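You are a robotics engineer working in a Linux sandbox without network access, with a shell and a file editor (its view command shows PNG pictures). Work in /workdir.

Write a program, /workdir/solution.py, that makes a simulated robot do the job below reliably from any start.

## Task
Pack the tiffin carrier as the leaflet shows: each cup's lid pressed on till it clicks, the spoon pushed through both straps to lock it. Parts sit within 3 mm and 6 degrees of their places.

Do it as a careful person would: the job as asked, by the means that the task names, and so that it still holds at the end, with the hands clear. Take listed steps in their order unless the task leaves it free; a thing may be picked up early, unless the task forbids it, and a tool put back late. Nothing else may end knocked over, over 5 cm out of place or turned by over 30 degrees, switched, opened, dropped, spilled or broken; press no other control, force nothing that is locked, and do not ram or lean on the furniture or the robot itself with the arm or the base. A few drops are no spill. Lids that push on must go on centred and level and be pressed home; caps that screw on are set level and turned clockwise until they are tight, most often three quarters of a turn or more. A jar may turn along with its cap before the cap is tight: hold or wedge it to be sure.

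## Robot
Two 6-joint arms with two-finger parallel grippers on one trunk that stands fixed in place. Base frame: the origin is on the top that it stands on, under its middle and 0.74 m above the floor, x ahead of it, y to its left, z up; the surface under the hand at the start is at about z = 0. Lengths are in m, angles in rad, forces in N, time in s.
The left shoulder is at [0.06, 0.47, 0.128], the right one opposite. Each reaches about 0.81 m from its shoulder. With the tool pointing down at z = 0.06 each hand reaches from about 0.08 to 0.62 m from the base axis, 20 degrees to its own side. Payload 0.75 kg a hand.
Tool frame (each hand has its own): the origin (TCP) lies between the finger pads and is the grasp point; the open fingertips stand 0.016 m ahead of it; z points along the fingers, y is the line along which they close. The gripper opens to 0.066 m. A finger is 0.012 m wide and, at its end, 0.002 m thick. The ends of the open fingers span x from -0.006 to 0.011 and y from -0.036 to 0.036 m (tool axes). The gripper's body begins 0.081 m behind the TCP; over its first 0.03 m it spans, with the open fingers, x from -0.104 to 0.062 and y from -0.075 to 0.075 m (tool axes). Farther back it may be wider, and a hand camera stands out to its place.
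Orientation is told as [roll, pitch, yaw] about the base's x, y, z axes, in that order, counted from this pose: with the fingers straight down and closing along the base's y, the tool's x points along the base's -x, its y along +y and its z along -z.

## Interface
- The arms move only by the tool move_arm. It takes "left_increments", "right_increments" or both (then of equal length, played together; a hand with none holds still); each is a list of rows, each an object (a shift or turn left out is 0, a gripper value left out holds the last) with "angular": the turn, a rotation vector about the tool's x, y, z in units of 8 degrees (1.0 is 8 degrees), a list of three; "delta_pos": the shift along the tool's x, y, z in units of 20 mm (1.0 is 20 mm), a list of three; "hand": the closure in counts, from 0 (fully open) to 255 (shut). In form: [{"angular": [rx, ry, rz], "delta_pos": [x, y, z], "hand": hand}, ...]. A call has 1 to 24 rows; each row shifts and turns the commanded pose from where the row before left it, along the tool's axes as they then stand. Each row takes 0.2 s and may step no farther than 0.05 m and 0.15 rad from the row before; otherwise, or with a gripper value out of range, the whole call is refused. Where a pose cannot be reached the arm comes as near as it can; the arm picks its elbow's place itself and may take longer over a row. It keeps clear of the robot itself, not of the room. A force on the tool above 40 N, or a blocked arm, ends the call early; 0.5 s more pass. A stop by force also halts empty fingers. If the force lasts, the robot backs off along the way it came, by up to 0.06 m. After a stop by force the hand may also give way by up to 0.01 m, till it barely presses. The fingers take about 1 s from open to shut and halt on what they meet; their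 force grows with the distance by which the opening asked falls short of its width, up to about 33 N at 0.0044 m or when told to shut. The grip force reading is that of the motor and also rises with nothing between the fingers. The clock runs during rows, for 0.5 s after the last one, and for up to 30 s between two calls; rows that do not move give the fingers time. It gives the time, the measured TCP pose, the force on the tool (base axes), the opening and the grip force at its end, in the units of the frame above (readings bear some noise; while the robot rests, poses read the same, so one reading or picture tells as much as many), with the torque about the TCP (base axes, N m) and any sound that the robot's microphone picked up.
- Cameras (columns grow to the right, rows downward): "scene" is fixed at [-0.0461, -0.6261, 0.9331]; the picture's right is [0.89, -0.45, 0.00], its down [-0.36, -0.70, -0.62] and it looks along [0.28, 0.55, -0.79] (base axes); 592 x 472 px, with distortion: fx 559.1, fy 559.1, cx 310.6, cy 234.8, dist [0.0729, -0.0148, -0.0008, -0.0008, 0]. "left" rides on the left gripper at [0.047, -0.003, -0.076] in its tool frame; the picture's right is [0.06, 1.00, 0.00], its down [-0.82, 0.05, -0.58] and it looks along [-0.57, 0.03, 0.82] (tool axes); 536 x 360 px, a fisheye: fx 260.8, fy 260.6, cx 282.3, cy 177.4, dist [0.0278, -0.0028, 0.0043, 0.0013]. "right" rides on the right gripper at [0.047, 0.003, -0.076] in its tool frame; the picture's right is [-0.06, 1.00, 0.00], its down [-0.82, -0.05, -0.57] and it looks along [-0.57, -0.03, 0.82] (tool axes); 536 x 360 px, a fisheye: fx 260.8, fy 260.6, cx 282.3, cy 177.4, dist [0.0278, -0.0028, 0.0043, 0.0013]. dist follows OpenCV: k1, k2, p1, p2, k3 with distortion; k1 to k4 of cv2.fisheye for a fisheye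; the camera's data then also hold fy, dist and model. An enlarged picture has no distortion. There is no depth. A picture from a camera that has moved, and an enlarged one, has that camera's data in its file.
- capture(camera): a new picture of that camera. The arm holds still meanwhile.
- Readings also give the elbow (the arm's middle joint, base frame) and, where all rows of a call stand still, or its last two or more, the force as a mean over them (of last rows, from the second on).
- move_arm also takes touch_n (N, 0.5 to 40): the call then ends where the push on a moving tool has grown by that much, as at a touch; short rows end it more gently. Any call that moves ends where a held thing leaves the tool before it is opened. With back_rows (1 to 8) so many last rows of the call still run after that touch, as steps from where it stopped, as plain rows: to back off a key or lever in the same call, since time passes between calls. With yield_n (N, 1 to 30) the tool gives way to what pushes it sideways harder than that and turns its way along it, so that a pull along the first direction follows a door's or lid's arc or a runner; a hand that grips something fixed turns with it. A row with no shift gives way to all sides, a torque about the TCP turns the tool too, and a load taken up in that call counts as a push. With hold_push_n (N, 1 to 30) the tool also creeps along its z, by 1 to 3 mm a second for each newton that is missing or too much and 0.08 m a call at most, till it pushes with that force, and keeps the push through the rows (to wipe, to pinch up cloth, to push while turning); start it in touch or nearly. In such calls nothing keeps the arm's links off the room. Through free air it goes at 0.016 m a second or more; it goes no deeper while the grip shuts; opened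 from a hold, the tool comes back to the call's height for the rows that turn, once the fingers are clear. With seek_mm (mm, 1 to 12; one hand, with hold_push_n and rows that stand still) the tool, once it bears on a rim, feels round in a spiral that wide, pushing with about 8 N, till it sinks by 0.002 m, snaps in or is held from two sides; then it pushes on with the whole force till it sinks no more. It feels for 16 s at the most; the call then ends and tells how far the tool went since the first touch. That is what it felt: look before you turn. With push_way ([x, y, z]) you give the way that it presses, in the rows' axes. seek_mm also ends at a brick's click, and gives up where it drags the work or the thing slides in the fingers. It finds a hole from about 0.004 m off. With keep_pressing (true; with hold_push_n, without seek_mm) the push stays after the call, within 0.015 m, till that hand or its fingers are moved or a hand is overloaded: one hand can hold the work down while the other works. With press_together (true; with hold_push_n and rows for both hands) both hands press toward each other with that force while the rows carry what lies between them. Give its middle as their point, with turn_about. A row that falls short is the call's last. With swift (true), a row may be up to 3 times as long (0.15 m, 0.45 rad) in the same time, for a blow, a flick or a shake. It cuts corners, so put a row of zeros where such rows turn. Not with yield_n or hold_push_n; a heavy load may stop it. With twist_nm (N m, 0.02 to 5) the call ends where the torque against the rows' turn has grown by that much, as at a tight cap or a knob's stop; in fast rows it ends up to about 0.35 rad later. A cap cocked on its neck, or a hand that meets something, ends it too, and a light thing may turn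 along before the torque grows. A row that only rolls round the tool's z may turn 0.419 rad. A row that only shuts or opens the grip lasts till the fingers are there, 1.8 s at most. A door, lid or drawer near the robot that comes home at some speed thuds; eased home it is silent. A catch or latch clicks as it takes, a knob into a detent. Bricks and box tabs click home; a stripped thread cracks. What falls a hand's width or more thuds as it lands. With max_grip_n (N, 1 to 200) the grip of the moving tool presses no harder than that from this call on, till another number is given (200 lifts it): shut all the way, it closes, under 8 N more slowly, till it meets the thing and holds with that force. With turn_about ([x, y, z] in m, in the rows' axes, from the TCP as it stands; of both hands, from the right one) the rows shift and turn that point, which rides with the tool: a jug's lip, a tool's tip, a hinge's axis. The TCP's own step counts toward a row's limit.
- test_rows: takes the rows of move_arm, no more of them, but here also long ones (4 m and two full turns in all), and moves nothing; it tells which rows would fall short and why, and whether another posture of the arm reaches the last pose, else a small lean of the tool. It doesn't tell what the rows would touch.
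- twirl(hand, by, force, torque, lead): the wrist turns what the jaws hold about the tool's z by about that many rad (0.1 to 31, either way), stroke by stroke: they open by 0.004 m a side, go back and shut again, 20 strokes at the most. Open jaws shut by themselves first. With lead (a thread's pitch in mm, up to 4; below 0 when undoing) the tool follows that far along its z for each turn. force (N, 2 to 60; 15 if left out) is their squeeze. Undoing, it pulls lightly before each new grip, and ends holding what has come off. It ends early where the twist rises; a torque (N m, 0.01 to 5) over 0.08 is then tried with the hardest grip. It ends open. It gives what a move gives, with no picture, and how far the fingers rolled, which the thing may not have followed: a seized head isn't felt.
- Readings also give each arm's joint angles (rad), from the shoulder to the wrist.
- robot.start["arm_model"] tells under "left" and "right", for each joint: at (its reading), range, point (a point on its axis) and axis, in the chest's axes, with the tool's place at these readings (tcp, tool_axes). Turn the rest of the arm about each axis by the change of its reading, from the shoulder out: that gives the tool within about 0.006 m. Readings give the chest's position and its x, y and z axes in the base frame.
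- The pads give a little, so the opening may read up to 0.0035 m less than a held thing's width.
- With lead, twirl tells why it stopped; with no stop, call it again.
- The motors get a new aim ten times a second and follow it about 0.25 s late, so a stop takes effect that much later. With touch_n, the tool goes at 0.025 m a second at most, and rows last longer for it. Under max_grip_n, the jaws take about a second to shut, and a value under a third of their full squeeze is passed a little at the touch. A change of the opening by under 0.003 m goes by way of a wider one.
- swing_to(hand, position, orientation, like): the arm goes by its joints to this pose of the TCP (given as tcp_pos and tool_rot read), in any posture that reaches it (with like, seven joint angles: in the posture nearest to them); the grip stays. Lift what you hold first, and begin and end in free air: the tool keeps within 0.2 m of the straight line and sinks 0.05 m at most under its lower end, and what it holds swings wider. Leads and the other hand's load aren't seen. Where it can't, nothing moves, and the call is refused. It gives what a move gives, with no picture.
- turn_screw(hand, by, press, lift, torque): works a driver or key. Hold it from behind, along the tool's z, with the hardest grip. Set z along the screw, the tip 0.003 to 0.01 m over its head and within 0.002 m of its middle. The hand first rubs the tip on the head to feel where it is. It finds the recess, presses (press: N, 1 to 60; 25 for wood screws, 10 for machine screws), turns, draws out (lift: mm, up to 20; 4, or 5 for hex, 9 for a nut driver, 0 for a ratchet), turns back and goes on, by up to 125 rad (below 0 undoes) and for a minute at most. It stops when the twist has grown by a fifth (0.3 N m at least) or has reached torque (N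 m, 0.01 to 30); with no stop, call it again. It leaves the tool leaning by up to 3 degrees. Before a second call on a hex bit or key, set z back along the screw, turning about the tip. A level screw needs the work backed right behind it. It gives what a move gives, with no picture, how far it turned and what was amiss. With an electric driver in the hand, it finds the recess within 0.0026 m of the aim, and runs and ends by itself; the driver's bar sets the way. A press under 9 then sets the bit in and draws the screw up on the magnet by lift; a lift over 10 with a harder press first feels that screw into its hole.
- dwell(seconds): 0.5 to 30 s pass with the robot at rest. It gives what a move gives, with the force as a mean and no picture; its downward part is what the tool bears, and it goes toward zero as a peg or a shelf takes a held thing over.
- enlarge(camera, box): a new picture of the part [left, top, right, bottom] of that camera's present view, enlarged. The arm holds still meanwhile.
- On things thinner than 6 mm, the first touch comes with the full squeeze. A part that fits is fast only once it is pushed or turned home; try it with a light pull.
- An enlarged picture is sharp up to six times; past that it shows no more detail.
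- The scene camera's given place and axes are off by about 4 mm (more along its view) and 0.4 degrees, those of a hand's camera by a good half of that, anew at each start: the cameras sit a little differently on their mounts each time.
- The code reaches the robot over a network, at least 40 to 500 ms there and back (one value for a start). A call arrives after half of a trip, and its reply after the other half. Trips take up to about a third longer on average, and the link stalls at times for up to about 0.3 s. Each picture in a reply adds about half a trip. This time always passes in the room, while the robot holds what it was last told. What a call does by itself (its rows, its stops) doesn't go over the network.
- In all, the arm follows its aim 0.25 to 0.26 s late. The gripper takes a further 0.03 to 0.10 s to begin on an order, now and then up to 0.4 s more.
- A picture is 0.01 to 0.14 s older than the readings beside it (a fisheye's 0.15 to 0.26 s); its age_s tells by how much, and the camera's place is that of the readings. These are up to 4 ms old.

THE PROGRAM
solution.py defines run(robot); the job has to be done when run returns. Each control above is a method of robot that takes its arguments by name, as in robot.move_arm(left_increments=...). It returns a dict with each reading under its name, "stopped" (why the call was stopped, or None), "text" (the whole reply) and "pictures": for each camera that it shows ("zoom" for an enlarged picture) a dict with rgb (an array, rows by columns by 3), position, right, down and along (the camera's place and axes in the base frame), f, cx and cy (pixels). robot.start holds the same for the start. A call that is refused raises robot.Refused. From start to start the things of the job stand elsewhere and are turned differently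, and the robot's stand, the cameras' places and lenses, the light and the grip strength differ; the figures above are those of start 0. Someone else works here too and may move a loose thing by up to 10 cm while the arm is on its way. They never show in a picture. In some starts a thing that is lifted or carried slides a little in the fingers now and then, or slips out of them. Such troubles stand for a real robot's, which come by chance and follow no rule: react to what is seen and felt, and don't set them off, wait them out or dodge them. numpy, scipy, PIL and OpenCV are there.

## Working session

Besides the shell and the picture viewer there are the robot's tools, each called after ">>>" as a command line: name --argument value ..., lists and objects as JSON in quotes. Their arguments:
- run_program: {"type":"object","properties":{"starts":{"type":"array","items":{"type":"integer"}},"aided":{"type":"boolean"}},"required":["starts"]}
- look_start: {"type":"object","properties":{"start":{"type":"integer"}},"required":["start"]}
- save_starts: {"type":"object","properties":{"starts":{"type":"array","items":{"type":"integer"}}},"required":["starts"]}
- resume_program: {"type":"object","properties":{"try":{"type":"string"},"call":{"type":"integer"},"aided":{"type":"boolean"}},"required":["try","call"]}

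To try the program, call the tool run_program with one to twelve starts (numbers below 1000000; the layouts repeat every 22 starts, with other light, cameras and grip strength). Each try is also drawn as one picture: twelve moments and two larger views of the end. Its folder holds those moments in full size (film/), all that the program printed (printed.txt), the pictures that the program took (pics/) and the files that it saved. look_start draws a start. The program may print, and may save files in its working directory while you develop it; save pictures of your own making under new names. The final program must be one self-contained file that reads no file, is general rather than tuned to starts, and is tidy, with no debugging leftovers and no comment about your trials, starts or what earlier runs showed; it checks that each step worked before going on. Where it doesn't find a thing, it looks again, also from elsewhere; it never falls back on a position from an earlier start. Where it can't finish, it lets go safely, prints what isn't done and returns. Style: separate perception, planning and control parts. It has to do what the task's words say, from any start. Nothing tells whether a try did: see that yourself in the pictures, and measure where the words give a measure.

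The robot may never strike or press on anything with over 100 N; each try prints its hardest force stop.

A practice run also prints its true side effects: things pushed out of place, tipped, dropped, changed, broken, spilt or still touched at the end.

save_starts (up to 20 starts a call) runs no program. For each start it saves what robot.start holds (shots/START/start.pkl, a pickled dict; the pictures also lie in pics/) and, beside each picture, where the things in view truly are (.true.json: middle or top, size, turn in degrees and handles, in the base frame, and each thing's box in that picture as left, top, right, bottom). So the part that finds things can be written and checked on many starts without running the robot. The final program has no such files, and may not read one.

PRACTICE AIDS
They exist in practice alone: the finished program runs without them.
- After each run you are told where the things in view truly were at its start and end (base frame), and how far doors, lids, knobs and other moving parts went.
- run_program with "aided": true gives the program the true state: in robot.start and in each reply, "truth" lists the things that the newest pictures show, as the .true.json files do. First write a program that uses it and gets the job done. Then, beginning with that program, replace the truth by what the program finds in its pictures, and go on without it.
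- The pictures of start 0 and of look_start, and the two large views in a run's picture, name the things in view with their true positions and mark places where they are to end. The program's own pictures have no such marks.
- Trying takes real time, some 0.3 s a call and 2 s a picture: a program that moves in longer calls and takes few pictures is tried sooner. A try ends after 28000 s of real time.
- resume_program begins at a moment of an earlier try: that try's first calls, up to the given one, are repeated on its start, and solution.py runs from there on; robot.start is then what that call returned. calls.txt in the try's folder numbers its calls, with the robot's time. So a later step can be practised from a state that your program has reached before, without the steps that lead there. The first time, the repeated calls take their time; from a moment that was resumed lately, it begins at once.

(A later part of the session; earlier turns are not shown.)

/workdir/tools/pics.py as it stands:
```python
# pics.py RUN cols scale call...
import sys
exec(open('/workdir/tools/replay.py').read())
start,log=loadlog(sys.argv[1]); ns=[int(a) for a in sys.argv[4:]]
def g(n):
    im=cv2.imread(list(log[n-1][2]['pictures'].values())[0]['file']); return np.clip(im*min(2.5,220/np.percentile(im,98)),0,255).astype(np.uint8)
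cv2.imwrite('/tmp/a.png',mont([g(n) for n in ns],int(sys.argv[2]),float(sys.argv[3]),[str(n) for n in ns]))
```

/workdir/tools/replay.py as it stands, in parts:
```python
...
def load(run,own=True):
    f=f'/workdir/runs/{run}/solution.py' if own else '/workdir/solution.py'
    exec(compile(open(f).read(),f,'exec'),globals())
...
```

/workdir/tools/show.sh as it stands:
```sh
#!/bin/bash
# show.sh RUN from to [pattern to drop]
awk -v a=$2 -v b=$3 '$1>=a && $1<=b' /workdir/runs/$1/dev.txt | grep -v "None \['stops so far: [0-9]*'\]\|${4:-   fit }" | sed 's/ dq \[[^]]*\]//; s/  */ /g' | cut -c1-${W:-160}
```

```bash
cd /workdir && W=150 tools/show.sh 023_start107 356 432 '   fit \|see frame\|see empty'
```

```text
356 594 grip 0.0 -> 12.5 22.6
357 596 mv l [178 41 69] miss [ 0.3 -1.8 0.6] F [1.4, -3.6, -2.4]
358 596 see lid True n 117 q l86/l86 sur 1 [ 0.4 -0.8 -1. ] [ 0.8 1.3 -0. ] err [ 2.8 -0. -1.2] tilt 1.3/0
360 604 mv l [372 109 281] miss [1.7 1.3 0.7] F [-12.7, 12.9, -14.2]
362 604 see lid True n 114 105 q l81/l81/s79/s92 sur 1 10 [0.5 0.5 1.1] [-1.6 0.4 -0.1] err [2. 1.1 0.1] tilt 2.4/2
362 604 see pickle cup True n 30 34 q l64/l70/s88/s88 sur 9 0 [ 0.3 0.3 -0.1] [ 0. -0. -0.] err [3. 1.4 0.3] tilt 0.2/0
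362 604 see pickle cup True n 58 q s84/s86 sur 1 [-0.1 -0. -0. ] [-0. 0. 0.1] err [2.8 0.7 0.1] tilt 0.1/0
362 604 see lid True n 55 80 q l91/l91/s81/s78 sur 0 3 [-0.1 -0.1 -0. ] [-0. 0. -0.3] err [1.6 0.3 0.2] tilt 0.2/0
362 604 AT lid True [ 3.3 1.3 158.9] [-1.7 1.9 -0. ] 
363 610 mv l [372 105 163] miss [ 0.3 -0.4 -0.2] F [-4.1, 3.6, -5.0]
365 610 see lid True n 115 71 q l77/l89/s93/s96 sur 5 2 [0.3 0.2 0.1] [ 0.2 -0.4 0. ] err [2.3 1.1 0.3] tilt 0.4/0
365 610 see pickle cup True n 101 50 q l84/l83/s84/s84 sur 1 0 [-0.2 -0.1 0. ] [0. 0. 0.1] err [2.8 1.2 0.3] tilt 0.2/0
365 610 see pickle cup True n 54 34 q l100/l100/s82/s82 sur 1 1 [-0.1 0. 0. ] [-0. 0. 0.1] err [2.6 0.5 0.2] tilt 0.1/0
365 610 see lid True n 206 120 q l61/l60/s69/s69 sur 3 1 [ 0. 0. -0.1] [-0. -0. -0.2] err [1.6 0.2 0.1] tilt 0.2/0
365 610 AT lid True [ 0.6 -0.6 39.4] [ 0.1 -0.1 -0. ] 
366 614 mv l [371 105 144] miss [-0.4 0.2 1.1] F [-0.1, -0.3, -0.5]
368 614 see lid True n 115 68 q l83/l87/s72/s84 sur 3 10 [-0.2 -0. -0.4] [ 0.3 -0.5 0.3] err [ 2.7 0.9 -0.7] tilt 0.9/0
368 614 see pickle cup True n 111 30 q l79/l77/s70/s67 sur 1 1 [-0.1 -0.1 0. ] [-0. 0. 0.5] err [2.8 1.1 0.3] tilt 0.2/0
368 614 see pickle cup True n 66 29 q l100/l100/s86/s86 sur 0 1 [ 0. 0. -0.] [-0. 0. 0.2] err [2.6 0.5 0.2] tilt 0.0/0
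368 614 see lid True n 221 120 q l67/l66/s73/s72 sur 4 1 [ 0. 0.1 -0.1] [-0. -0. -0.7] err [1.6 0.2 0. ] tilt 0.2/0
368 614 AT lid True [ 0. 0. 20.9] [-0.4 -0.6 0. ] 
369 618 mv l [373 105 131] miss [ 0.8 -0.3 0.3] F [8.2, -7.9, 2.5]
371 618 see lid True n 114 40 q l92/l91/s82/s90 sur 1 4 [0. 0. 0.] [ 0.1 0.2 -0.5] err [2.2 0.6 0.2] tilt 0.2/0
371 618 see pickle cup True n 104 q l75/l73 sur 1 [-0. -0. 0.] [-0. 0. 0.4] err [2.9 1.1 0.3] tilt 0.2/0
371 618 see pickle cup True n 76 29 q l100/l100/s86/s86 sur 1 1 [-0. 0.1 0. ] [-0. 0. 0.2] err [2.6 0.6 0.2] tilt 0.0/0
371 618 see lid True n 224 119 q l64/l66/s73/s72 sur 2 2 [-0. 0. -0.] [-0. -0. -0.2] err [ 1.6 0.2 -0. ] tilt 0.2/0
371 618 AT lid True [ 0.1 -1.4 8.7] [0.1 0. 0. ] 
372 622 mv l [373 104 131] miss [ 1.3 -0.6 -0.2] F [10.5, -11.4, 2.8]
373 623 mv l [373 105 131] miss [ 0.8 -0.1 0.4] F [8.6, -8.2, 2.2]
374 625 mv l [373 104 123] miss [ 0.6 -1. -0.2] F [13.8, -12.2, 5.7]
376 625 see lid True n 102 23 q l87/l86/s96/s96 sur 3 2 [-0.2 -0. -0.1] [ 0.2 -0. -0.1] err [ 2. 0.1 -0.1] tilt 0.2/0
376 625 see pickle cup True n 70 q l46/l80 sur 19 [ 0.7 -1.2 0. ] [ 0. -0.1 -0.1] err [ 1.7 -0.1 0.4] tilt 0.2/0
376 625 see pickle cup True n 78 28 q l100/l100/s88/s88 sur 0 1 [ 0. -0. -0.] [-0. 0. 0.1] err [2.7 0.6 0.2] tilt 0.0/0
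376 625 see lid True n 200 119 q l61/l59/s69/s68 sur 2 1 [-0. -0. -0.] [-0. -0. -0.2] err [ 1.7 0.2 -0. ] tilt 0.2/0
376 625 AT lid True [ 0.4 -0.2 -0.6] [0. 0.1 0. ] 
377 628 press [-0. -0. -4.] off [-0.4 0.6 -0.9 0.4 0.9 3.1] F [2.8, -2.4, 9.6]
378 630 press [-0. -0. -7.] off [-0.5 0.4 -1. -0. -1.9 1.8] F [0.8, 0.3, 10.2]
379 631 press [ -0. -0. -11.] off [-0.5 0.4 -1. 1.5 -0.8 1.2] F [-6.0, 7.0, 9.6]
380 632 press [ -0. -0. -15.] off [-0.6 0.3 -1.9 2.9 -1. 0. ] F [-9.7, 9.4, 10.1]
381 635 mv l [375 104 142] miss [ 1.7 -0.2 -0.9] F [9.2, -7.6, 2.3]
381 635 ** SETBACK it did not click
382 636 grip 0.0 -> 12.5 22.9
384 636 see lid True n 116 57 q l84/l83/s81/s79 sur 2 1 [-0. -0. 0.1] [ 0.1 -0.2 -0. ] err [ 2.5 0.5 -0.9] tilt 0.6/0
384 636 see pickle cup True n 108 q l54/l54 sur 2 [-0.1 -1.9 0. ] [-0. 0. 0.] err [ 0.5 -1.1 -20.6] tilt 0.2/0
384 636 see pickle cup True n 70 32 q l99/l99/s88/s88 sur 1 2 [ 0. -0.2 0. ] [-0. 0. 0.1] err [1.8 1.2 0.2] tilt 0.0/0
384 636 see lid True n 245 119 q l65/l65/s79/s78 sur 2 2 [ 0. -0. -0.] [-0. -0. -0.4] err [ 1.8 0.9 -0.1] tilt 0.2/0
384 636 AT lid True [ 2.6 -1. 19.6] [-0.1 -0.4 0. ] 
385 639 mv l [374 103 142] miss [ 0.7 1.3 -0.5] F [-1.8, 3.3, -5.2]
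386 641 mv l [373 103 131] miss [ 0.5 1.1 -0.1] F [4.4, -3.1, -0.7]
388 641 see lid True n 116 37 q l90/l90/s78/s78 sur 2 1 [-0.1 -0. 0. ] [ 0.1 -0.1 -0.1] err [ 1.5 0.8 -1.5] tilt 0.6/0
388 641 see pickle cup True n 102 q l61/l60 sur 1 [0.1 0.1 0. ] [0. 0. 0.1] err [ 0.7 -0.2 -9.6] tilt 0.2/0
388 641 see pickle cup True n 74 31 q l100/l100/s87/s84 sur 3 3 [ 0.1 -0.3 0. ] [-0. 0. 0.1] err [2. 1.7 0.2] tilt 0.0/0
388 641 see lid True n 226 118 q l64/l64/s77/s67 sur 2 4 [-0. -0. -0.] [-0. -0. -0.2] err [ 2. 0.6 -0.1] tilt 0.2/0
388 641 AT lid True [ 1.5 -0.3 8. ] [-0.2 -0.3 0. ] 
389 644 mv l [373 103 131] miss [0. 0.8 0.4] F [7.5, -5.2, 1.2]
390 646 mv l [374 103 123] miss [0.8 1.3 0.1] F [-3.6, 5.0, -4.5]
392 646 see lid True n 115 30 q l88/l91/s83/s83 sur 2 1 [-0. -0. 0.] [ 0.2 -0.1 0. ] err [ 1.9 0.7 -1.1] tilt 0.6/0
392 646 see pickle cup True n 42 q l50/l69 sur 13 [ 1.4 -0.2 -0. ] [0. 0. 0.6] err [ 2. -0.5 -1.6] tilt 0.2/0
392 646 see pickle cup True n 80 33 q l100/l100/s88/s82 sur 1 2 [ 0. -0.1 0. ] [-0. 0. 0.1] err [2. 1.4 0.2] tilt 0.0/0
392 646 see lid True n 200 118 q l62/l64/s72/s70 sur 2 2 [-0. -0. -0.] [-0. -0. -0.1] err [ 2. 0.4 -0.1] tilt 0.3/0
392 646 AT lid True [1.2 0.6 0.4] [-0.1 -0.4 0. ] 
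393 649 press [-0. -0. -4.] off [-0.5 1.2 -1.3 6.6 0.1 -2.2] F [-2.7, 3.1, 5.0]
394 651 press [-0. -0. -7.] off [-0.5 1.2 -1.5 5.3 1.6 -2.2] F [-6.5, 7.1, 5.3]
395 652 press [ -0. -0. -11.] off [-0.5 1.1 -1.6 5.3 1.6 -2.2] F [-3.2, 4.5, 10.2]
396 654 press [ -0. -0. -15.] off [-0.4 1.1 -1.7 5.4 1.7 -0.2] F [-8.2, 9.3, 11.4]
397 656 mv l [377 102 141] miss [ 2.1 -0. -1.6] F [12.4, -9.2, 2.5]
397 656 ** SETBACK it did not click
398 657 grip 0.0 -> 12.5 23.0
400 657 see lid True n 114 41 q l87/l88/s80/s83 sur 2 3 [0.1 0. 0.1] [ 0.2 -0.3 0.1] err [ 2.1 0.1 -0.8] tilt 0.6/1
400 657 see pickle cup True n 113 q l53/l53 sur 1 [ 0.1 -0.1 0. ] [-0. 0. -0.] err [ 0.4 -1. -19.6] tilt 0.2/1
400 657 see pickle cup True n 72 34 q l99/l99/s82/s82 sur 1 1 [-0.1 0. 0. ] [-0. 0. 0.2] err [2.2 0.9 0.2] tilt 0.0/0
400 657 see lid True n 244 118 q l68/l66/s75/s72 sur 2 3 [ 0. -0. -0.] [-0. -0. -0.4] err [ 2.2 0.8 -0.1] tilt 0.3/0
400 657 AT lid True [ 2. -1. 18.7] [ 0.1 -0.4 -0. ] 
401 660 mv l [376 101 142] miss [ 1.1 1.2 -0.9] F [6.5, -3.1, 0.7]
402 662 mv l [377 101 132] miss [1.7 1.1 1.1] F [1.4, 1.5, -2.0]
404 662 see lid True n 115 35 q l87/l89/s80/s80 sur 1 2 [0. 0.1 0. ] [ 0.2 -0.2 -0. ] err [ 1.4 0.7 -1.2] tilt 0.6/0
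404 662 see pickle cup True n 99 q l57/l62 sur 5 [-0.5 0.2 0. ] [-0. -0. -0.2] err [ -1.1 0.1 -10.5] tilt 0.1/0
404 662 see pickle cup True n 77 63 q l100/l100/s87/s84 sur 1 1 [ 0.1 -0.1 0. ] [-0. 0. 0.] err [2.2 0.7 0.2] tilt 0.1/0
404 662 see lid True n 226 119 q l63/l65/s81/s75 sur 2 3 [ 0. -0.1 -0. ] [-0. -0. -0.1] err [ 2.2 0.6 -0.1] tilt 0.3/0
404 662 AT lid True [ 1.9 -1.9 9.2] [ 0.1 -0.5 -0. ] 
405 665 mv l [377 101 131] miss [1.8 1. 0.1] F [5.9, -4.9, 0.4]
406 667 mv l [376 101 131] miss [0.8 0.9 0. ] F [-4.7, 7.3, -5.0]
407 668 mv l [376 101 131] miss [ 0.9 0.7 -0. ] F [-3.0, 3.3, -3.7]
408 670 mv l [376 101 130] miss [ 1. 0.8 -0.5] F [3.5, -1.4, -0.5]
409 671 mv l [375 101 131] miss [ 0.5 0.8 -0.2] F [-8.7, 9.6, -7.4]
410 673 mv l [375 101 122] miss [-0.1 0.7 -1.2] F [-8.0, 8.9, -5.8]
412 673 see lid True n 112 24 q l91/l92/s96/s96 sur 1 2 [0.1 0.1 0.1] [ 0.2 -0.2 0.1] err [ 1.3 0.6 -0.9] tilt 0.3/0
412 673 see pickle cup True n 87 q l68/l69 sur 3 [0.1 0.1 0. ] [ 0. -0.1 0.3] err [ 2.1 0.1 -0.4] tilt 0.2/0
412 673 see pickle cup True n 80 57 q l100/l100/s91/s87 sur 0 1 [ 0. -0.1 -0. ] [-0. 0. 0.1] err [2.4 1.5 0.3] tilt 0.1/0
412 673 see lid True n 199 119 q l61/l63/s75/s70 sur 1 3 [ 0. -0. -0.] [-0. -0. -0.1] err [ 2.4 1.4 -0.1] tilt 0.3/0
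412 673 AT lid True [ 0.7 0.2 -0.5] [ 0.2 -0.1 -0. ] 
413 676 press [-0. -0. -4.] off [ 0.4 0.6 -1.7 0.8 0.6 2.5] F [10.0, -8.2, 13.0]
414 678 press [-0. -0. -7.] off [ 0.4 0.6 -1.7 -0.5 2.1 1.5] F [0.7, -0.3, 10.7]
415 679 press [ -0. -0. -11.] off [ 0.4 0.6 -1.9 -0.5 2.1 1.5] F [6.4, -4.2, 16.3]
416 681 press [ -0. -0. -15.] off [ 0.4 0.6 -2. -2.1 0.9 0.2] F [6.7, -4.6, 18.2]
417 683 mv l [376 101 142] miss [ 1. 0.4 -1.2] F [-1.6, 1.4, -4.3]
417 683 ** SETBACK it did not click
418 684 grip 0.0 -> 12.5 23.5
420 690 mv l [377 97 259] miss [ 1.4 -3.6 -2.9] F [-1.6, 1.5, -3.4]
421 690 see lid True n 116 q l88/l88 sur 1 [0. 0. 0.] [ 0. -0.1 0.1] err [ 1.7 1.1 -0.7] tilt 0.3/0
423 696 mv l [138 41 251] miss [-1.8 -0.3 0.9] F [0.8, -6.9, 3.2]
425 696 see lid True n 117 114 q l89/l90/s90/s91 sur 2 19 [-0.5 1.4 1.9] [-0.4 1.1 -0. ] err [2.5 1.4 0. ] tilt 1.7/1
425 696 AT lid True [ -2.8 0.3 225. ] [-1.1 1.3 -0. ] 
426 703 mv l [138 41 71] miss [-1.8 1.3 -1.3] F [0.1, -3.9, -2.4]
428 703 see lid True n 115 110 q l86/l88/s88/s90 sur 1 4 [-0.3 0.1 -0.2] [ 0.3 0.1 -0.1] err [3.5 1.5 0.1] tilt 0.4/1
428 703 AT lid True [-1.6 1.6 44.1] [0.4 0.2 0. ] 
430 708 mv l [141 32 54] miss [ 1.1 -7.8 18.7] F [1.7, -8.8, 0.0]
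432 708 see lid True n 116 111 q l63/l85/s88/s91 sur 18 2 [-0.3 0.9 0.1] [3.2 1.1 0.1] err [3.1 1.9 0.1] tilt 0.7/0
432 708 AT lid True [ 1. -8.1 27.1] [0.2 0.7 0. ] 
```

```bash
cd /workdir && cat > exp/r8.py <<'E'
import pickle,glob,collections
c=collections.Counter()
for f in sorted(glob.glob('/workdir/runs/02[13]*/log.pkl')+glob.glob('/workdir/runs/01[78]*/log.pkl')):
    start,log=pickle.load(open(f,'rb'))
    h=[(i+1,n[:4],str(d.get('heard'))) for i,(n,kw,d) in enumerate(log) if d.get('heard') or 'heard' in d['text']]
    for x in h: c[x[1:]]+=1
    if '023' in f: print(f[14:-8],[(a,b) for a,_,b in h])
print(c)
start,log=pickle.load(open('/workdir/runs/023_start107/log.pkl','rb'))
print(log[374][2]['text'],'|',log[375][2]['text'])
E
python3 exp/r8.py;  W=150 tools/show.sh 023_start93 372 390 '   fit \|see frame\|see empty\|see lid'
```

```text
023_start102 [(350, 'snap'), (390, 'snap'), (432, 'snap'), (687, 'snap'), (729, 'snap'), (774, 'snap')]
023_start107 [(297, 'snap')]
023_start93 [(336, 'snap')]
023_start94 [(313, 'snap'), (363, 'snap'), (413, 'snap'), (661, 'snap'), (749, 'snap'), (827, 'snap')]
023_start96 [(73, 'thud'), (315, 'snap'), (356, 'snap'), (398, 'snap'), (607, 'snap'), (647, 'snap'), (727, 'snap')]
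023_start99 []
Counter({('move', 'snap'): 121, ('move', 'thud'): 2})
taken | 3.71 times; it has an f, cx and cy of its own
372 552 see pickle cup True n 108 53 q l77/l75/s83/s84 sur 1 1 [-0.1 -0. 0. ] [ 0. 0. -0.] err [-3.4 7. 0.5] tilt 0.1/0
372 552 see pickle cup True n 71 84 q l96/l95/s95/s96 sur 1 0 [-0. -0. 0.] [-0. 0. 0.1] err [-3.7 6.6 0.6] tilt 0.2/0
372 552 AT lid True [ 0.7 -0.2 19. ] [0.2 0.1 0. ] 
373 555 mv l [388 82 131] miss [0.7 0.7 0.8] F [3.1, -2.4, 0.2]
375 555 see pickle cup True n 105 49 q l75/l78/s74/s77 sur 1 1 [-0. -0.1 0. ] [-0. 0. 0.1] err [-3.4 6.9 0.6] tilt 0.1/0
375 555 see pickle cup True n 75 84 q l98/l98/s98/s99 sur 1 1 [ 0. -0. 0.] [-0. 0. 0.1] err [-3.7 6.5 0.6] tilt 0.2/0
375 555 AT lid True [ 0.5 -0.6 8.7] [0.2 0. 0. ] 
376 558 mv l [387 81 123] miss [-0.3 -0.2 0.2] F [12.2, -11.3, 4.8]
378 558 see pickle cup True n 86 37 q l66/l62/s84/s89 sur 1 3 [0. 0.1 0. ] [-0. 0. 0.1] err [-3.3 8. 0.6] tilt 0.1/1
378 558 see pickle cup True n 78 82 q l100/l100/s94/s94 sur 0 1 [-0. -0. -0.] [-0. 0. 0.1] err [-3.7 7.6 0.6] tilt 0.2/0
378 558 AT lid True [-0.4 0.8 0. ] [0.2 0.2 0. ] 
379 561 press [-0. -0. -4.] off [-0.2 -0.6 -0.6 -3.5 -0.9 -1.6] F [4.8, -3.9, 9.8]
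380 562 press [-0. -0. -7.] off [-0.2 -0.5 -0.7 -2.7 -1.5 -0.6] F [4.3, -4.2, 10.7]
381 563 press [ -0. -0. -11.] off [-0.1 -0.5 -0.9 -1. -2.8 1.4] F [7.9, -6.8, 18.3]
382 565 press [ -0. -0. -15.] off [-0.1 -0.4 -1. -2.1 -4.2 -1.1] F [10.2, -11.1, 22.5]
383 567 mv l [385 82 141] miss [-2. 0.4 -1.6] F [-3.7, 2.6, -4.0]
383 567 ** SETBACK it did not click
384 568 grip 0.0 -> 12.3 33.6
386 568 see pickle cup True n 112 51 q l45/l51/s46/s46 sur 17 4 [-2.9 -7.4 0. ] [-0. 0. -0.] err [ -4.2 -0.4 -18.4] tilt 0.1/0
386 568 see pickle cup True n 67 81 q l86/l88/s91/s90 sur 0 0 [-0. -0. -0.] [-0. 0. 0.1] err [-3.6 7.6 0.6] tilt 0.2/0
386 568 AT lid True [ 7.9 -0.4 18.6] [ 0.5 -0.3 -0. ] 
387 571 mv l [384 76 160] miss [-0. 1.7 -2.3] F [-1.4, 1.9, -2.2]
389 571 see pickle cup False n 110 65 q l12/l41/s24/s38 sur 63 34 [0. 0. 0.] [0. 0. 0.] err [ -3.2 4.3 -37.4] tilt 0.1/1
389 571 see pickle cup True n 40 89 q l92/l94/s70/s89 sur 3 6 [-0. -0.3 -0. ] [-0. 0. -0.] err [-3.6 7.6 0.6] tilt 0.2/0
389 571 AT lid True [ 3. 0.7 37.7] [ 0.8 -0.7 -0. ] 
390 574 mv l [385 75 159] miss [ 0.9 1. -3.4] F [13.9, -12.1, 6.6]
```

```bash
cd /workdir && grep "==\|SETB\|snap" runs/023_start99/dev.txt | cut -c1-120;  W=140 tools/show.sh 023_start99 340 385 '   fit \|see frame\|see empty\|see lid\|cup'
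```

```text
 21    35 == plan rice tier at [251. 467.] by left cost 0.4/0.0 w 3 lean 0 cpu 0
 89   110 ** SETBACK it has turned in the fingers
 95   120 ** SETBACK it cannot be put there as it sits in the hand
 97   121 ** SETBACK it cannot be put there as it sits in the hand
119   146 == plan rice tier at [ 99. 159.] by left cost 0.3/0.0 w 3 lean 0 cpu 0
169   204 == plan empty tier at [423. 523.] by left cost 0.3/0.0 w 3 lean -0 cpu 0
175   214 ** SETBACK its lugs are elsewhere than they seemed
175   214 == plan empty tier at [423. 523.] by left cost 0.4/0.0 w 3 lean -0 cpu 0
255   299 ** SETBACK it does not go in
304   352 == plan pickle cup at [257. 316.] by left cost 3.6/0.8 w 3 lean -12 cpu 1
345   405 == plan pickle cup at [236. 168.] by left cost 2.7/1.6 w 3 lean -24 cpu 1
386   460 == plan pickle cup NONE cpu 0
386   460 == stroke [685.5  33.5] [ 716.8 -143.8] yaw -170 cpu 1
386   460 == plan spoon at [498.   8.] by right cost 15.3/9.4 w 13 lean -53 RELAY [ 635. -138.] cpu 5
402   499 ** SETBACK the fingers missed it
402   499 == plan spoon at [499.   8.] by right cost 16.8/9.4 w 13 lean -52 RELAY [ 635. -138.] cpu 7
413   522 ** SETBACK the fingers missed it
413   522 == plan spoon at [506.   8.] by right cost 17.0/9.4 w 13 lean -52 RELAY [ 635. -138.] cpu 7
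425   547 ** SETBACK the fingers missed it
425   547 == plan spoon at [530.   2.] by right cost 17.0/9.4 w 13 lean -50 RELAY [ 635. -138.] cpu 7
437   572 ** SETBACK the fingers missed it
437   572 == plan spoon at [529.   8.] by right cost 16.8/9.4 w 13 lean -50 RELAY [ 635. -138.] cpu 7
453   602 ** SETBACK the arm stopped: stopped in row 5 (right hand): the held thing left the tool; the commanded pose is
455   605 ** SETBACK it has slipped out of the fingers
469   618 == plan spoon at [512.  20.] by right cost 18.3/12.6 w 13 lean -51 RELAY [ 635. -138.] cpu 8
488   664 ** SETBACK the arm stopped: stopped in row 4 (right hand): the held thing left the tool; the commanded pose is
490   667 ** SETBACK it has slipped out of the fingers
504   681 == plan spoon at [513.  20.] by right cost 21.0/15.2 w 13 lean -50 RELAY [ 635. -138.] cpu 11
522   733 ** SETBACK it has slipped out of the fingers
523   733 == plan spoon at [506.  19.] by right cost 22.7/15.2 w 13 lean -50 RELAY [ 635. -138.] cpu 13
540   777 ** SETBACK it has slipped out of the fingers
340 400 press [-0. -0. -2.] off [ 0.2 0.4 1.5 -7.1 -2.4 -0.3] F [1.6, -0.4, 11.6]
342 402 grip 8.0 -> 8.4 0.0
343 405 mv l [431 278 154] miss [-1. 0. 0.7] F [0.6, -1.7, -0.5]
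346 409 mv l [431 278 194] miss [ 0.4 -0.6 0.3] F [4.3, -2.4, -0.2]
348 414 mv l [197 160 253] miss [ 0.5 -0.2 2.8] F [1.2, -5.5, 4.3]
350 417 mv l [197 161 111] miss [ 0.4 0.6 -0.6] F [2.1, -0.9, 1.4]
351 419 grip 66.0 -> 65.9 0.1
353 422 mv l [221 145 70] miss [-0.9 -1.2 1.3] F [-0.3, -5.5, 0.9]
355 424 mv l [221 147 42] miss [ 0. 1.5 -2. ] F [0.3, 2.0, -2.7]
356 425 mv l [222 145 42] miss [ 0.7 -1.2 0.4] F [2.9, -7.7, -0.4]
357 426 mv l [222 145 42] miss [ 0.7 -0.7 0.4] F [3.7, -8.8, 0.1]
358 428 mv l [221 147 41] miss [-0.1 0.6 -0.5] F [1.6, -2.5, -1.0]
359 429 grip 0.0 -> 3.4 32.9
360 431 mv l [220 146 80] miss [-0.5 0.1 -0.9] F [0.4, 1.1, -3.5]
363 437 mv l [402 301 279] miss [-1.2 0.7 -0.6] F [-2.1, -0.6, -2.3]
366 442 mv l [404 300 175] miss [ 0.7 -0.3 -0. ] F [1.4, -0.7, -1.5]
369 445 mv l [404 301 142] miss [ 0.2 0.3 -1.7] F [0.8, -0.8, -2.1]
372 448 mv l [404 301 127] miss [-0. -0. -0.3] F [-0.2, 0.9, -2.2]
375 450 mv l [404 301 113] miss [ 0.3 0.6 -0.3] F [0.4, 0.1, -3.0]
378 453 mv l [404 302 108] miss [-0.3 1. 1. ] F [-2.4, 2.3, -1.7]
381 455 press [-0. -0. -2.] off [-0.2 1. 0.7 -1.5 -3.2 1.9] F [1.0, -1.3, 8.1]
383 457 grip 8.0 -> 8.7 0.1
384 460 mv l [404 301 154] miss [ 0.2 -0.6 1.4] F [2.5, -0.8, 0.0]
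```

```bash
cd /workdir && W=140 tools/show.sh 023_start99 390 490 '   fit \|see frame\|see empty\|see lid\|cup' | grep "spoon\|grip\|press" | head -50; grep -n "capture" runs/023_start99/calls.txt | awk -F: '$1>390 && $1<460' | cut -c1-60 | tr '\n' ' '
```

```text
395 490 grip 66.0 -> 65.9 0.1
396 490 see spoon True n 117 q r84/r83 sur 7 [ 0.8 -0.1 -0.3] [-0.1 0.3 -0.1] err [-5.7 7.8 1.3] yaw 0.2 tilt 0.1/0
398 493 see spoon True n 184 q r90/r89 sur 2 [-0. -0.1 0.1] [-0. -0.1 0. ] err [-5.7 7.7 1.4] yaw 0.3 tilt 0.1/0
401 497 grip 0.0 -> 1.3 33.4
402 499 grip 32.0 -> 32.5 0.0
402 499 == plan spoon at [499. 8.] by right cost 16.8/9.4 w 13 lean -52 RELAY [ 635. -138.] cpu 7
406 512 grip 66.0 -> 65.9 0.0
407 512 see spoon True n 106 q r91/r90 sur 4 [5.8 0.1 0.1] [-0.5 0.8 -1.6] err [-5.5 5.6 1.4] yaw -0.4 tilt 1.0/0
409 515 see spoon True n 181 q r85/r87 sur 1 [ 0.2 0.3 -0.2] [ 0. -0.6 0.1] err [-5.3 5.9 1.2] yaw -0.3 tilt 0.6/0
412 520 grip 0.0 -> 1.1 33.5
413 522 grip 32.0 -> 32.1 0.0
413 522 == plan spoon at [506. 8.] by right cost 17.0/9.4 w 13 lean -52 RELAY [ 635. -138.] cpu 7
417 536 grip 66.0 -> 65.9 0.0
418 536 see spoon True n 132 q r85 sur 0 [23.9 -9.9 -2.8] [ -2.8 0. -10.7] err [-5.9 -5.6 9.3] yaw 0.9 tilt 3.3/10
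420 539 see spoon True n 204 q r78/r78 sur 6 [ 0.3 4.3 -2.8] [ 1. 1.2 -0.3] err [-5.7 -1.3 6.5] yaw 0.7 tilt 2.8/10
424 545 grip 0.0 -> 0.0 25.5
425 547 grip 32.0 -> 31.9 0.0
425 547 == plan spoon at [530. 2.] by right cost 17.0/9.4 w 13 lean -50 RELAY [ 635. -138.] cpu 7
429 561 grip 66.0 -> 65.9 0.0
430 561 see spoon True n 124 q r90/r92 sur 4 [-1.8 4. -0.1] [-0.2 -0.3 -1.5] err [-6.2 -4.8 6.3] yaw 0.1 tilt 2.8/1
432 564 see spoon True n 195 q r82/r85 sur 4 [ 0.4 3. -1.7] [ 0.1 -0.6 -0.2] err [-5.8 -1.8 4.6] yaw -0.1 tilt 2.5/1
436 571 grip 0.0 -> 0.0 25.4
437 572 grip 32.0 -> 31.9 0.0
437 572 == plan spoon at [529. 8.] by right cost 16.8/9.4 w 13 lean -50 RELAY [ 635. -138.] cpu 7
441 586 grip 66.0 -> 65.9 0.1
442 586 see spoon True n 103 q r98 sur 0 [-12.8 6.3 -0.9] [0.4 0.6 3.3] err [-4.4 -0.9 3.6] yaw 0.2 tilt 2.3/1
444 590 see spoon True n 125 q r94/r94 sur 3 [ 0.6 4.1 -2. ] [ 0.3 -0.6 -0.1] err [-3.7 3.2 1.6] yaw 0.1 tilt 1.8/1
451 599 press [-0. -0. -2.] off [ 1.1 0.7 3.3 3.1 -7.2 1.1] F [-10.8, -6.4, 10.9]
452 601 grip 0.0 -> 11.2 32.6
454 603 grip 0.0 -> 0.0 25.9
469 618 == plan spoon at [512. 20.] by right cost 18.3/12.6 w 13 lean -51 RELAY [ 635. -138.] cpu 8
475 646 grip 66.0 -> 65.9 0.0
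476 646 see spoon True n 112 q r95/r99 sur 6 [ 3.6 3. -7.3] [-0.7 0.4 -0.2] err [-5.6 6.8 -0.2] yaw -0.2 tilt 1.6/1
478 649 see spoon True n 88 q r91/r88 sur 1 [-0.2 -0.4 0.4] [-0.1 0. -0. ] err [-5.7 6.4 0.2] yaw -0.3 tilt 1.7/1
486 661 press [-0. -0. -2.] off [ 2. -0.1 3.5 7.4 -8.5 -2. ] F [-1.0, -3.6, 12.8]
487 663 grip 0.0 -> 12.2 9.8
489 665 grip 0.0 -> 0.0 15.2
396:396 489.8 s capture 398:398 492.9 s capture 407:407 512.3 s capture 409:409 515.6 s capture 418:418 535.9 s capture 420:420 539.0 s capture 430:430 561.1 s capture 432:432 564.4 s capture 442:442 586.3 s capture 444:444 589.6 s capture 456:456 605.0 s capture 
```

```bash
cd /workdir && export OMP_NUM_THREADS=1; python3 tools/pics.py 023_start99 3 0.85 396 398 420 444 456 478; for r in runs/02[0-3]*; do awk -v r=$r '/== plan spoon/{p=$0; on=1} /== plan/&&!/spoon/{on=0} on&&/grip 0.0/{sub(/.*spoon at/,"",p); sub(/RELAY.*|cpu.*/,"",p); print substr(r,6), p, $6,$7; on=0}' $r/dev.txt; done | grep right
```

```text
021_start67  [ 499. -246.] by right cost 4.4/0.0 w 13 lean -0  12.7 33.1
021_start68  [ 515. -148.] by right cost 4.7/0.0 w 13 lean -0  12.3 33.1
021_start71  [ 481. -211.] by right cost 4.4/0.0 w 13 lean 0  12.9 32.1
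021_start73  [ 527. -139.] by right cost 4.6/0.0 w 13 lean -0  12.5 33.2
021_start80  [561. -63.] by right cost 23.2/13.7 w 13 lean -0  12.5 9.1
021_start82  [480.  -6.] by right cost 5.6/1.0 w 13 lean -15  12.5 26.3
021_start84  [ 524. -178.] by right cost 4.8/0.0 w 13 lean 0  12.3 26.3
022_start11  [507.   4.] by right cost 8.3/3.3 w 13 lean -50  10.2 33.0
022_start11  [141. -41.] by right cost 9.1/3.3 w 13 lean -49  11.2 33.2
022_start11  [143. -38.] by right cost 5.1/3.0 w 13 lean -44  10.9 33.4
022_start8  [508.  -0.] by right cost 10.8/1.0 w 13 lean -15  12.7 33.0
023_start102  [571. -59.] by right cost 26.0/16.0 w 13 lean -0  12.5 9.9
023_start94  [ 507. -165.] by right cost 4.4/0.0 w 13 lean -0  12.6 33.2
023_start96  [497. -14.] by right cost 6.4/1.0 w 13 lean -15  12.6 32.8
023_start99  [498.   8.] by right cost 15.3/9.4 w 13 lean -53  1.3 33.4
023_start99  [499.   8.] by right cost 16.8/9.4 w 13 lean -52  1.1 33.5
023_start99  [506.   8.] by right cost 17.0/9.4 w 13 lean -52  0.0 25.5
023_start99  [530.   2.] by right cost 17.0/9.4 w 13 lean -50  0.0 25.4
023_start99  [529.   8.] by right cost 16.8/9.4 w 13 lean -50  11.2 32.6
023_start99  [512.  20.] by right cost 18.3/12.6 w 13 lean -51  12.2 9.8
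023_start99  [513.  20.] by right cost 21.0/15.2 w 13 lean -50  8.6 12.0
023_start99  [506.  19.] by right cost 22.7/15.2 w 13 lean -50  8.7 11.3
```

View /tmp/a.png

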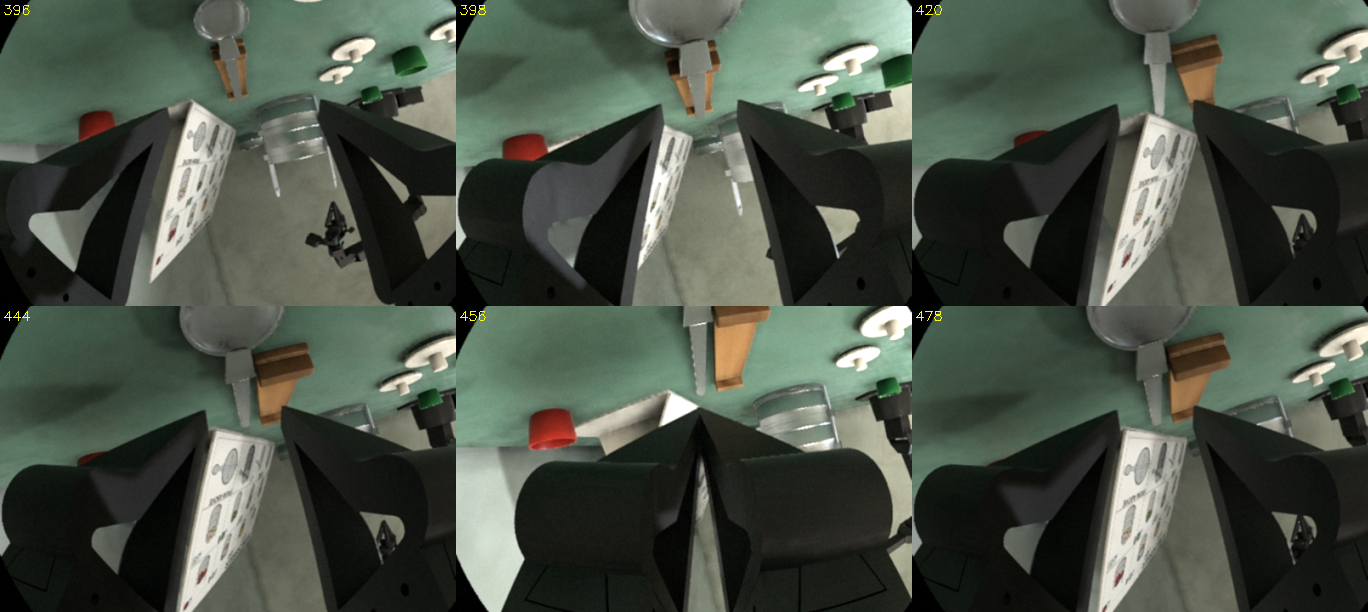

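```bash
cd /workdir && export OMP_NUM_THREADS=1 OPENBLAS_NUM_THREADS=1 && sed -n 1,140p src/40_world.py | sed -n '8,67p;96,140p'; W=150 tools/show.sh 023_start99 30 92 '   fit \|see frame\|see empty\|see lid\|cup'
```

```text
class Thing:
    """A part or a camera, with its pose relative to its bearer: a limb, a thing or none."""

    def __init__(self, kind, local, bearer=None):
        self.kind, self.shape = kind, SHAPES.get(kind)
        self.local, self.bearer = local, bearer

    def pose(self):
        return base_of(self.bearer) @ self.local

    def goes_with(self, other):
        return other in (self, self.bearer) or isinstance(self.bearer, Thing) and self.bearer.goes_with(other)

    def turn(self, turn):
        self.local = self.local @ turn

    def correct(self, change):
        self.local = nudged(self.local, change)


def base_of(bearer):
    return np.eye(4) if bearer is None else bearer.pose()


def axes_of(bearer):
    """Turns a delta from the bearer's axes into the base's."""
    return np.kron(np.eye(2), base_of(bearer)[:3, :3])


def stacked(readings):
    rows, values, noises = zip(*readings)
    return np.concatenate(rows), np.concatenate(values), block_diag(*noises)


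class World:
    """A Kalman filter over the poses of things and cameras and the errors of the limbs.

    A thing that has gone missing stays among the things, as an obstacle, until it is found.
    """

    def __init__(self, start):
        self.things, self.slots, self.doubt = [], {}, np.zeros((0, 0))
        self.limbs = {name: self.enrol(Limb(name, start), Limb.DOUBT) for name in HANDS}
        self.clutter, self.ground = [], ConvexHull([*ring(0.05), self.limbs["left"].shoulder[:2, 3]])
        self.cameras = {}
        for name, data in start["pictures"].items():
            limb = self.limbs.get(name)
            camera = Thing("camera", inverse(base_of(limb)) @ camera_pose(data), limb)
            doubt = spread(2.3, 2.8, 0.25, 0.25) if limb else spread(5, 6, 0.45, 0.45)
            self.cameras[name] = self.enrol(camera, doubt)
        self.missing = [self.enrol(Thing(kind, pose()), np.zeros((6, 6)))
                        for kind, count in KIT.items() for _ in range(count)]

    def enrol(self, item, doubt):
        slot = self.slots[item] = slice(len(self.doubt), len(self.doubt) + len(doubt))
        self.doubt = np.pad(self.doubt, (0, len(doubt)))
        self.doubt[slot, slot] = doubt
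        return item

    def slopes(self, item, origin):
        """How the item's delta about this origin depends on the state."""
        if item is None:
            return np.zeros((6, len(self.doubt)))
        is_limb = isinstance(item, Limb)
        result = self.slopes(None if is_limb else item.bearer, origin)
        own = item.sensitivity() if is_limb else axes_of(item.bearer)
        result[:, self.slots[item]] = lever(origin - item.pose()[:3, 3]) @ own
        return result

    def surprise(self, rows, values, noise):
        return values @ np.linalg.solve(rows @ self.doubt @ rows.T + noise, values)

    def update(self, rows, values, noise):
        shared = rows @ self.doubt
        gain = np.linalg.solve(shared @ rows.T + noise, shared).T
        lessened = self.doubt - gain @ shared
        self.doubt = (lessened + lessened.T) / 2
        for item, slot in self.slots.items():
            item.correct(gain[slot] @ values)

    def loosen(self, thing, doubt):
        """Allows that the thing has moved on its bearer."""
        axes, slot = axes_of(thing.bearer), self.slots[thing]
        self.doubt[slot, slot] += axes.T @ doubt @ axes

    def unsettle(self, limb, angles):
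        """Allows that the joints' offsets have changed by about these angles."""
        index = self.slots[limb].start + np.arange(6)
        self.doubt[index, index] += np.square(angles)

    def pin(self, thing, place, doubt, reference=None):
        """Takes in that the thing stands at this place, as seen from the reference."""
        origin = thing.pose()[:3, 3]
        rows = self.slopes(thing, origin) - self.slopes(reference, origin)
        self.update(rows, difference(place, thing.pose()), doubt)

    def hand_over(self, thing, bearer):
        place = thing.pose()
        change = np.eye(len(self.doubt))
        change[self.slots[thing]] = axes_of(bearer).T @ (self.slopes(thing, place[:3, 3])
                                                         - self.slopes(bearer, place[:3, 3]))
        self.doubt = change @ self.doubt @ change.T
        thing.bearer, thing.local = bearer, inverse(base_of(bearer)) @ place

 30 52 see rice tier True n 182 q l99/l100 sur 5 [ 0.1 -0.1 0. ] [-0. 0. -0.1] err [-6.8 11.2 0. ] yaw 0.8 tilt 0.0/0
 31 54 mv l [256 528 65] miss [-0.3 0.4 -0.2] F [4.6, -0.3, -2.0]
 32 55 mv l [257 528 63] miss [-0.2 0.3 0.6] F [0.5, 1.8, 2.2]
 33 56 grip 0.0 -> 3.2 33.0
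 34 59 mv l [255 528 101] miss [-1.5 0.1 -1.7] F [-6.1, 0.1, -9.5]
 35 59 see rice tier True n 125 q l84/l85 sur 1 [-0.2 1.6 -0.5] [ 0.6 0.2 -0.1] err [-6.4 10.5 0.4] yaw 0.9 tilt 0.7/1
 37 65 mv l [397 373 308] miss [ 0.7 -1.8 -1.5] F [5.5, -2.5, 1.1]
 38 65 see rice tier True n 575 q s62/s69 sur 17 [ 6.3 2.5 -3.9] [ 2.1 -0.5 2.2] err [-3.3 11. -1. ] yaw 3.2 tilt 2.2/1
 40 65 see rice tier True n 132 220 q l79/l83/s66/s71 sur 8 6 [-0.6 -0.9 -0.2] [ 0.1 -0.6 -1.4] err [-3.8 11.3 -2.1] yaw 1.7 tilt 2.5/1
 40 65 AT rice tier True [ 6.2 26.6 236. ] [ 1.8 -1.7 0.6] 
 41 68 mv l [398 375 272] miss [ 1.4 -0.7 -3.4] F [5.8, -2.1, -2.2]
 43 68 see rice tier True n 132 237 q l87/l86/s71/s74 sur 1 5 [-0.7 -0.1 -0. ] [-0. 0. -0.7] err [-3.9 11.4 -1.8] yaw 0.5 tilt 0.6/2
 43 68 AT rice tier True [ 0.5 27.9 204.3] [ 0.4 0.5 -0.7] 
 44 70 mv l [397 376 271] miss [ 0.9 0.1 -3.6] F [7.9, -2.0, 0.8]
 46 70 see rice tier True n 127 237 q l87/l89/s70/s71 sur 0 0 [-0.2 -0. 0. ] [ 0.1 0.1 -0.1] err [-5. 11.9 -2. ] yaw 0.1 tilt 0.7/2
 46 70 AT rice tier True [ 0.7 28.4 204. ] [ 0.5 0.5 -0. ] 
 47 72 mv l [397 376 272] miss [ 0.9 0.6 -2.4] F [7.8, -0.9, -0.2]
 49 72 see rice tier True n 127 236 q l87/l88/s73/s73 sur 1 0 [-0. -0. 0.1] [ 0. 0. -0.1] err [-5.1 12. -1.9] yaw 0.1 tilt 0.5/2
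 49 72 AT rice tier True [ 0.8 28.6 205.1] [ 0.3 0.3 -0. ] 
 50 75 mv l [397 374 243] miss [ 0.2 -1. -1.4] F [1.8, -1.3, -4.6]
 52 75 see rice tier True n 128 249 q l89/l88/s70/s73 sur 1 1 [-0.2 -0.1 -0.1] [ 0.1 0.1 -0.1] err [-5.1 12.2 -2.8] yaw -0.2 tilt 0.3/2
 52 75 AT rice tier True [ -0.5 27.2 176.2] [ 0.2 0.2 -0.4] 
 53 78 mv l [406 351 239] miss [ 0.8 1.7 -1.8] F [-6.7, 2.5, -11.1]
 55 78 see rice tier True n 128 259 q l90/l87/s78/s79 sur 1 0 [-0.1 -0.1 -0.1] [ 0.1 0. -0. ] err [-4.9 11.8 -2.8] yaw 0.4 tilt 0.2/2
 55 78 AT rice tier True [ 0.5 0.8 173.1] [0.1 0.2 0.3] 
 56 81 mv l [405 349 232] miss [-0.4 0.2 2.4] F [-1.7, 0.5, -6.3]
 58 81 see rice tier True n 128 264 q l76/l85/s72/s76 sur 5 4 [-0.2 -0.6 0.6] [-0.6 0.1 -0.2] err [-4.7 11.1 -1.9] yaw 0.3 tilt 0.7/2
 58 81 AT rice tier True [ 0.1 -0.8 166.4] [-0.8 -0.1 -0.2] 
 59 83 mv l [406 351 222] miss [1.4 2.4 5. ] F [6.8, 0.3, 7.1]
 61 83 see rice tier True n 120 265 q l84/s68 sur 0 0 [-4.3 -6. 3.3] [-7.2 5.1 -1. ] err [-4.6 10.2 -3.4] yaw -0.6 tilt 8.7/9
 61 83 AT rice tier True [ -1.5 -3.1 158.6] [-5.2 6.9 -2.4] 
 62 87 mv l [397 347 234] miss [-1.5 1.2 1.5] F [-5.9, 4.5, -8.9]
 64 87 see rice tier True n 115 258 q l41/l96/s40/s78 sur 105 69 [-3.8 2. -2.5] [ 2.1 4.9 -0.7] err [-5.6 11.1 -1.7] yaw -2.9 tilt 5.0/6
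 64 87 AT rice tier True [ 0.1 4.6 162.4] [ 3.5 3.7 -1.1] 
 65 90 mv l [394 344 239] miss [ 1.2 -0.2 -2.8] F [3.9, -0.6, -3.8]
 67 90 see rice tier True n 128 256 q l69/l94/s65/s77 sur 19 18 [-2.2 0.6 -1.7] [1.1 1.7 0.2] err [-4.9 10.9 -1.2] yaw -1.7 tilt 2.6/3
 67 90 AT rice tier True [ -0.3 1.2 168.8] [2.3 1.3 0.3] 
 68 93 mv l [384 370 244] miss [ 1.8 -0.8 -1.8] F [9.0, -4.0, 2.0]
 70 93 see rice tier True n 128 255 q l86/l85/s75/s76 sur 1 0 [-0.1 -0. -0.1] [0.1 0.1 0. ] err [-5.4 10.9 -1.1] yaw -1.3 tilt 0.3/1
 70 93 AT rice tier True [ 1.2 26.7 175.9] [ 0.3 0.1 -0.2] 
 71 95 mv l [382 371 244] miss [-0. 0.1 -1.9] F [1.7, 0.3, -5.8]
 72 97 mv l [394 344 240] miss [ 1.2 -0.9 -1.9] F [7.6, -3.3, -0.4]
 74 97 see rice tier True n 128 261 q l92/l87/s77/s75 sur 1 1 [-0.2 -0. -0.1] [0.1 0.1 0.1] err [-5.7 10.7 -1.3] yaw -1.1 tilt 0.5/1
 74 97 AT rice tier True [ 0.5 -1.1 171.7] [0.5 0.2 0.1] 
 75 99 mv l [393 346 233] miss [0.2 0.9 2.6] F [8.0, -2.9, 3.6]
 77 99 see rice tier True n 127 263 q l79/l85/s76/s73 sur 21 2 [-0.5 -1.5 1.7] [-0.9 -0.1 0.2] err [-5.7 10.6 -1.3] yaw -0.8 tilt 1.1/2
 77 99 AT rice tier True [ 0. -0.9 167.7] [-1.1 -0.1 0.3] 
 78 102 mv l [394 346 239] miss [ 0.1 0.1 -1.3] F [2.5, -0.7, -3.9]
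 80 102 see rice tier True n 121 259 q l86/l90/s68/s75 sur 4 7 [-0.1 0.6 -0.8] [0.7 0.1 0.3] err [-6. 10.1 -1.3] yaw -0.0 tilt 0.9/1
 80 102 AT rice tier True [ 0.2 0.8 171.7] [ 0.8 -0.2 0.1] 
 81 104 mv l [394 348 232] miss [0.2 1.6 2.3] F [3.5, 0.2, 0.6]
 83 104 see rice tier True n 122 262 q l84/l89/s69/s73 sur 4 6 [-0.5 -0.4 0.3] [-0.5 0.5 -0.1] err [-5.9 11.4 -1.3] yaw -0.1 tilt 0.6/3
 83 104 AT rice tier True [ 0.5 1.2 165.7] [-0.5 0.4 0.1] 
 84 106 mv l [395 348 222] miss [1. 2.5 5.5] F [2.0, 1.5, 5.9]
 86 106 see rice tier True n 118 263 q l97/s74 sur 0 0 [-3.4 -5.7 4.8] [-7.4 4.9 -0.2] err [-5.2 10.5 -1.8] yaw -0.4 tilt 8.5/9
 86 106 AT rice tier True [ -1.3 -2.5 160.6] [-5.3 6.7 -1.7] 
 87 110 mv l [390 342 233] miss [ 1.4 -0.5 2.2] F [8.4, -2.4, 1.7]
 89 110 see rice tier True n 128 257 q l91/s72 sur 0 0 [-5.5 1.3 -4.5] [ 1.3 6.5 -0.7] err [-5.3 10.4 -2. ] yaw -2.4 tilt 6.4/7
 89 110 AT rice tier True [ -1.9 0.6 161.1] [ 3.7 5.2 -1.4] 
 89 110 ** SETBACK it has turned in the fingers
 90 112 mv l [390 342 243] miss [-0.1 0. -0.6] F [2.4, 0.6, -2.7]
 91 114 mv l [378 366 245] miss [-0.3 -0.7 -2.8] F [5.2, -0.9, -2.9]
 92 117 mv l [378 365 277] miss [-0.2 -1.5 -0.9] F [1.1, 0.2, -7.9]
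```

```bash
cd /workdir && export OMP_NUM_THREADS=1 OPENBLAS_NUM_THREADS=1 && sed -n 128,150p src/10_shapes.py; W=150 tools/show.sh 023_start99 20 61 | grep "see frame\|fit"; python3 tools/pics.py 023_start99 3 0.85 54 57 60 55 58 61
```

```text
            seen |= facing.all(axis=1) & ((samples[:, 2] * samples[:, 3]).sum(axis=1) < 0.5)
        samples = samples[seen & (abs((samples[:, 1] * to_eye).sum(axis=1)) < 0.98)]
        return samples[~self.hides(eye, samples[:, 0], -0.3 * MM)]


def box(xs, ys, zs, drawn=True):
    return Hull(list(itertools.product(xs, ys, zs)), drawn)


def ring(radius):
    return [(radius * np.cos(a), radius * np.sin(a)) for a in np.arange(10) * np.pi / 5]


def lugs(zs):
    return [box((sx * 62, sx * 74), (sy * 12, sy * 15), zs) for sx in (-1, 1) for sy in (-1, 1)]


def strap(side):
    xs = (side * 66, side * 69)
    profile = [(11, 3), (11, 193.5), (4, 203.3)]
    slot = box(xs, (-6.8, 6.8), (181, 187.3))
    return Hull([(x, sy * y, z) for x in xs for y, z in profile for sy in (-1, 1)]), slot

 40 65 see frame True n 489 q s77/s80 sur 1 [-0.1 -0.2 -0. ] [ 0. 0. -0.1] err [-5.5 9.4 -0.3] yaw -0.8 tilt 0.0/0
 43 68 see frame True n 520 q s74/s79 sur 2 [-0.1 -0.2 -0. ] [ 0. 0. -0.] err [-5.7 9.1 -0.3] yaw -0.8 tilt 0.0/0
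 46 70 see frame True n 520 q s78/s79 sur 1 [-0.1 -0.1 0. ] [ 0. 0. -0.] err [-5.7 9. -0.3] yaw -0.8 tilt 0.0/0
 49 72 see frame True n 521 q s76/s79 sur 1 [-0. -0.1 0. ] [0. 0. 0.] err [-5.8 8.9 -0.3] yaw -0.8 tilt 0.0/0
 52 75 see frame True n 548 q s76/s77 sur 1 [-0.1 -0.1 0. ] [0. 0. 0.] err [-5.8 8.8 -0.3] yaw -0.8 tilt 0.0/0
 55 78 see frame True n 77 528 q l76/l83/s76/s76 sur 7 1 [ 0. 0.3 -0. ] [-0. -0. 0.] err [-5.8 9.1 -0.3] yaw -0.8 tilt 0.0/0
 58 81 see frame True n 83 539 q l81/l82/s71/s77 sur 2 5 [-0.3 0.1 -0. ] [0. 0. 0.3] err [-6.1 9.2 -0.3] yaw -0.5 tilt 0.0/0
 61 83 see frame True n 83 543 q l84/l82/s60/s75 sur 5 26 [-1.6 -0.2 0. ] [-0. -0. 1.7] err [-5.8 7.9 -0.3] yaw -0.8 tilt 0.0/0
```

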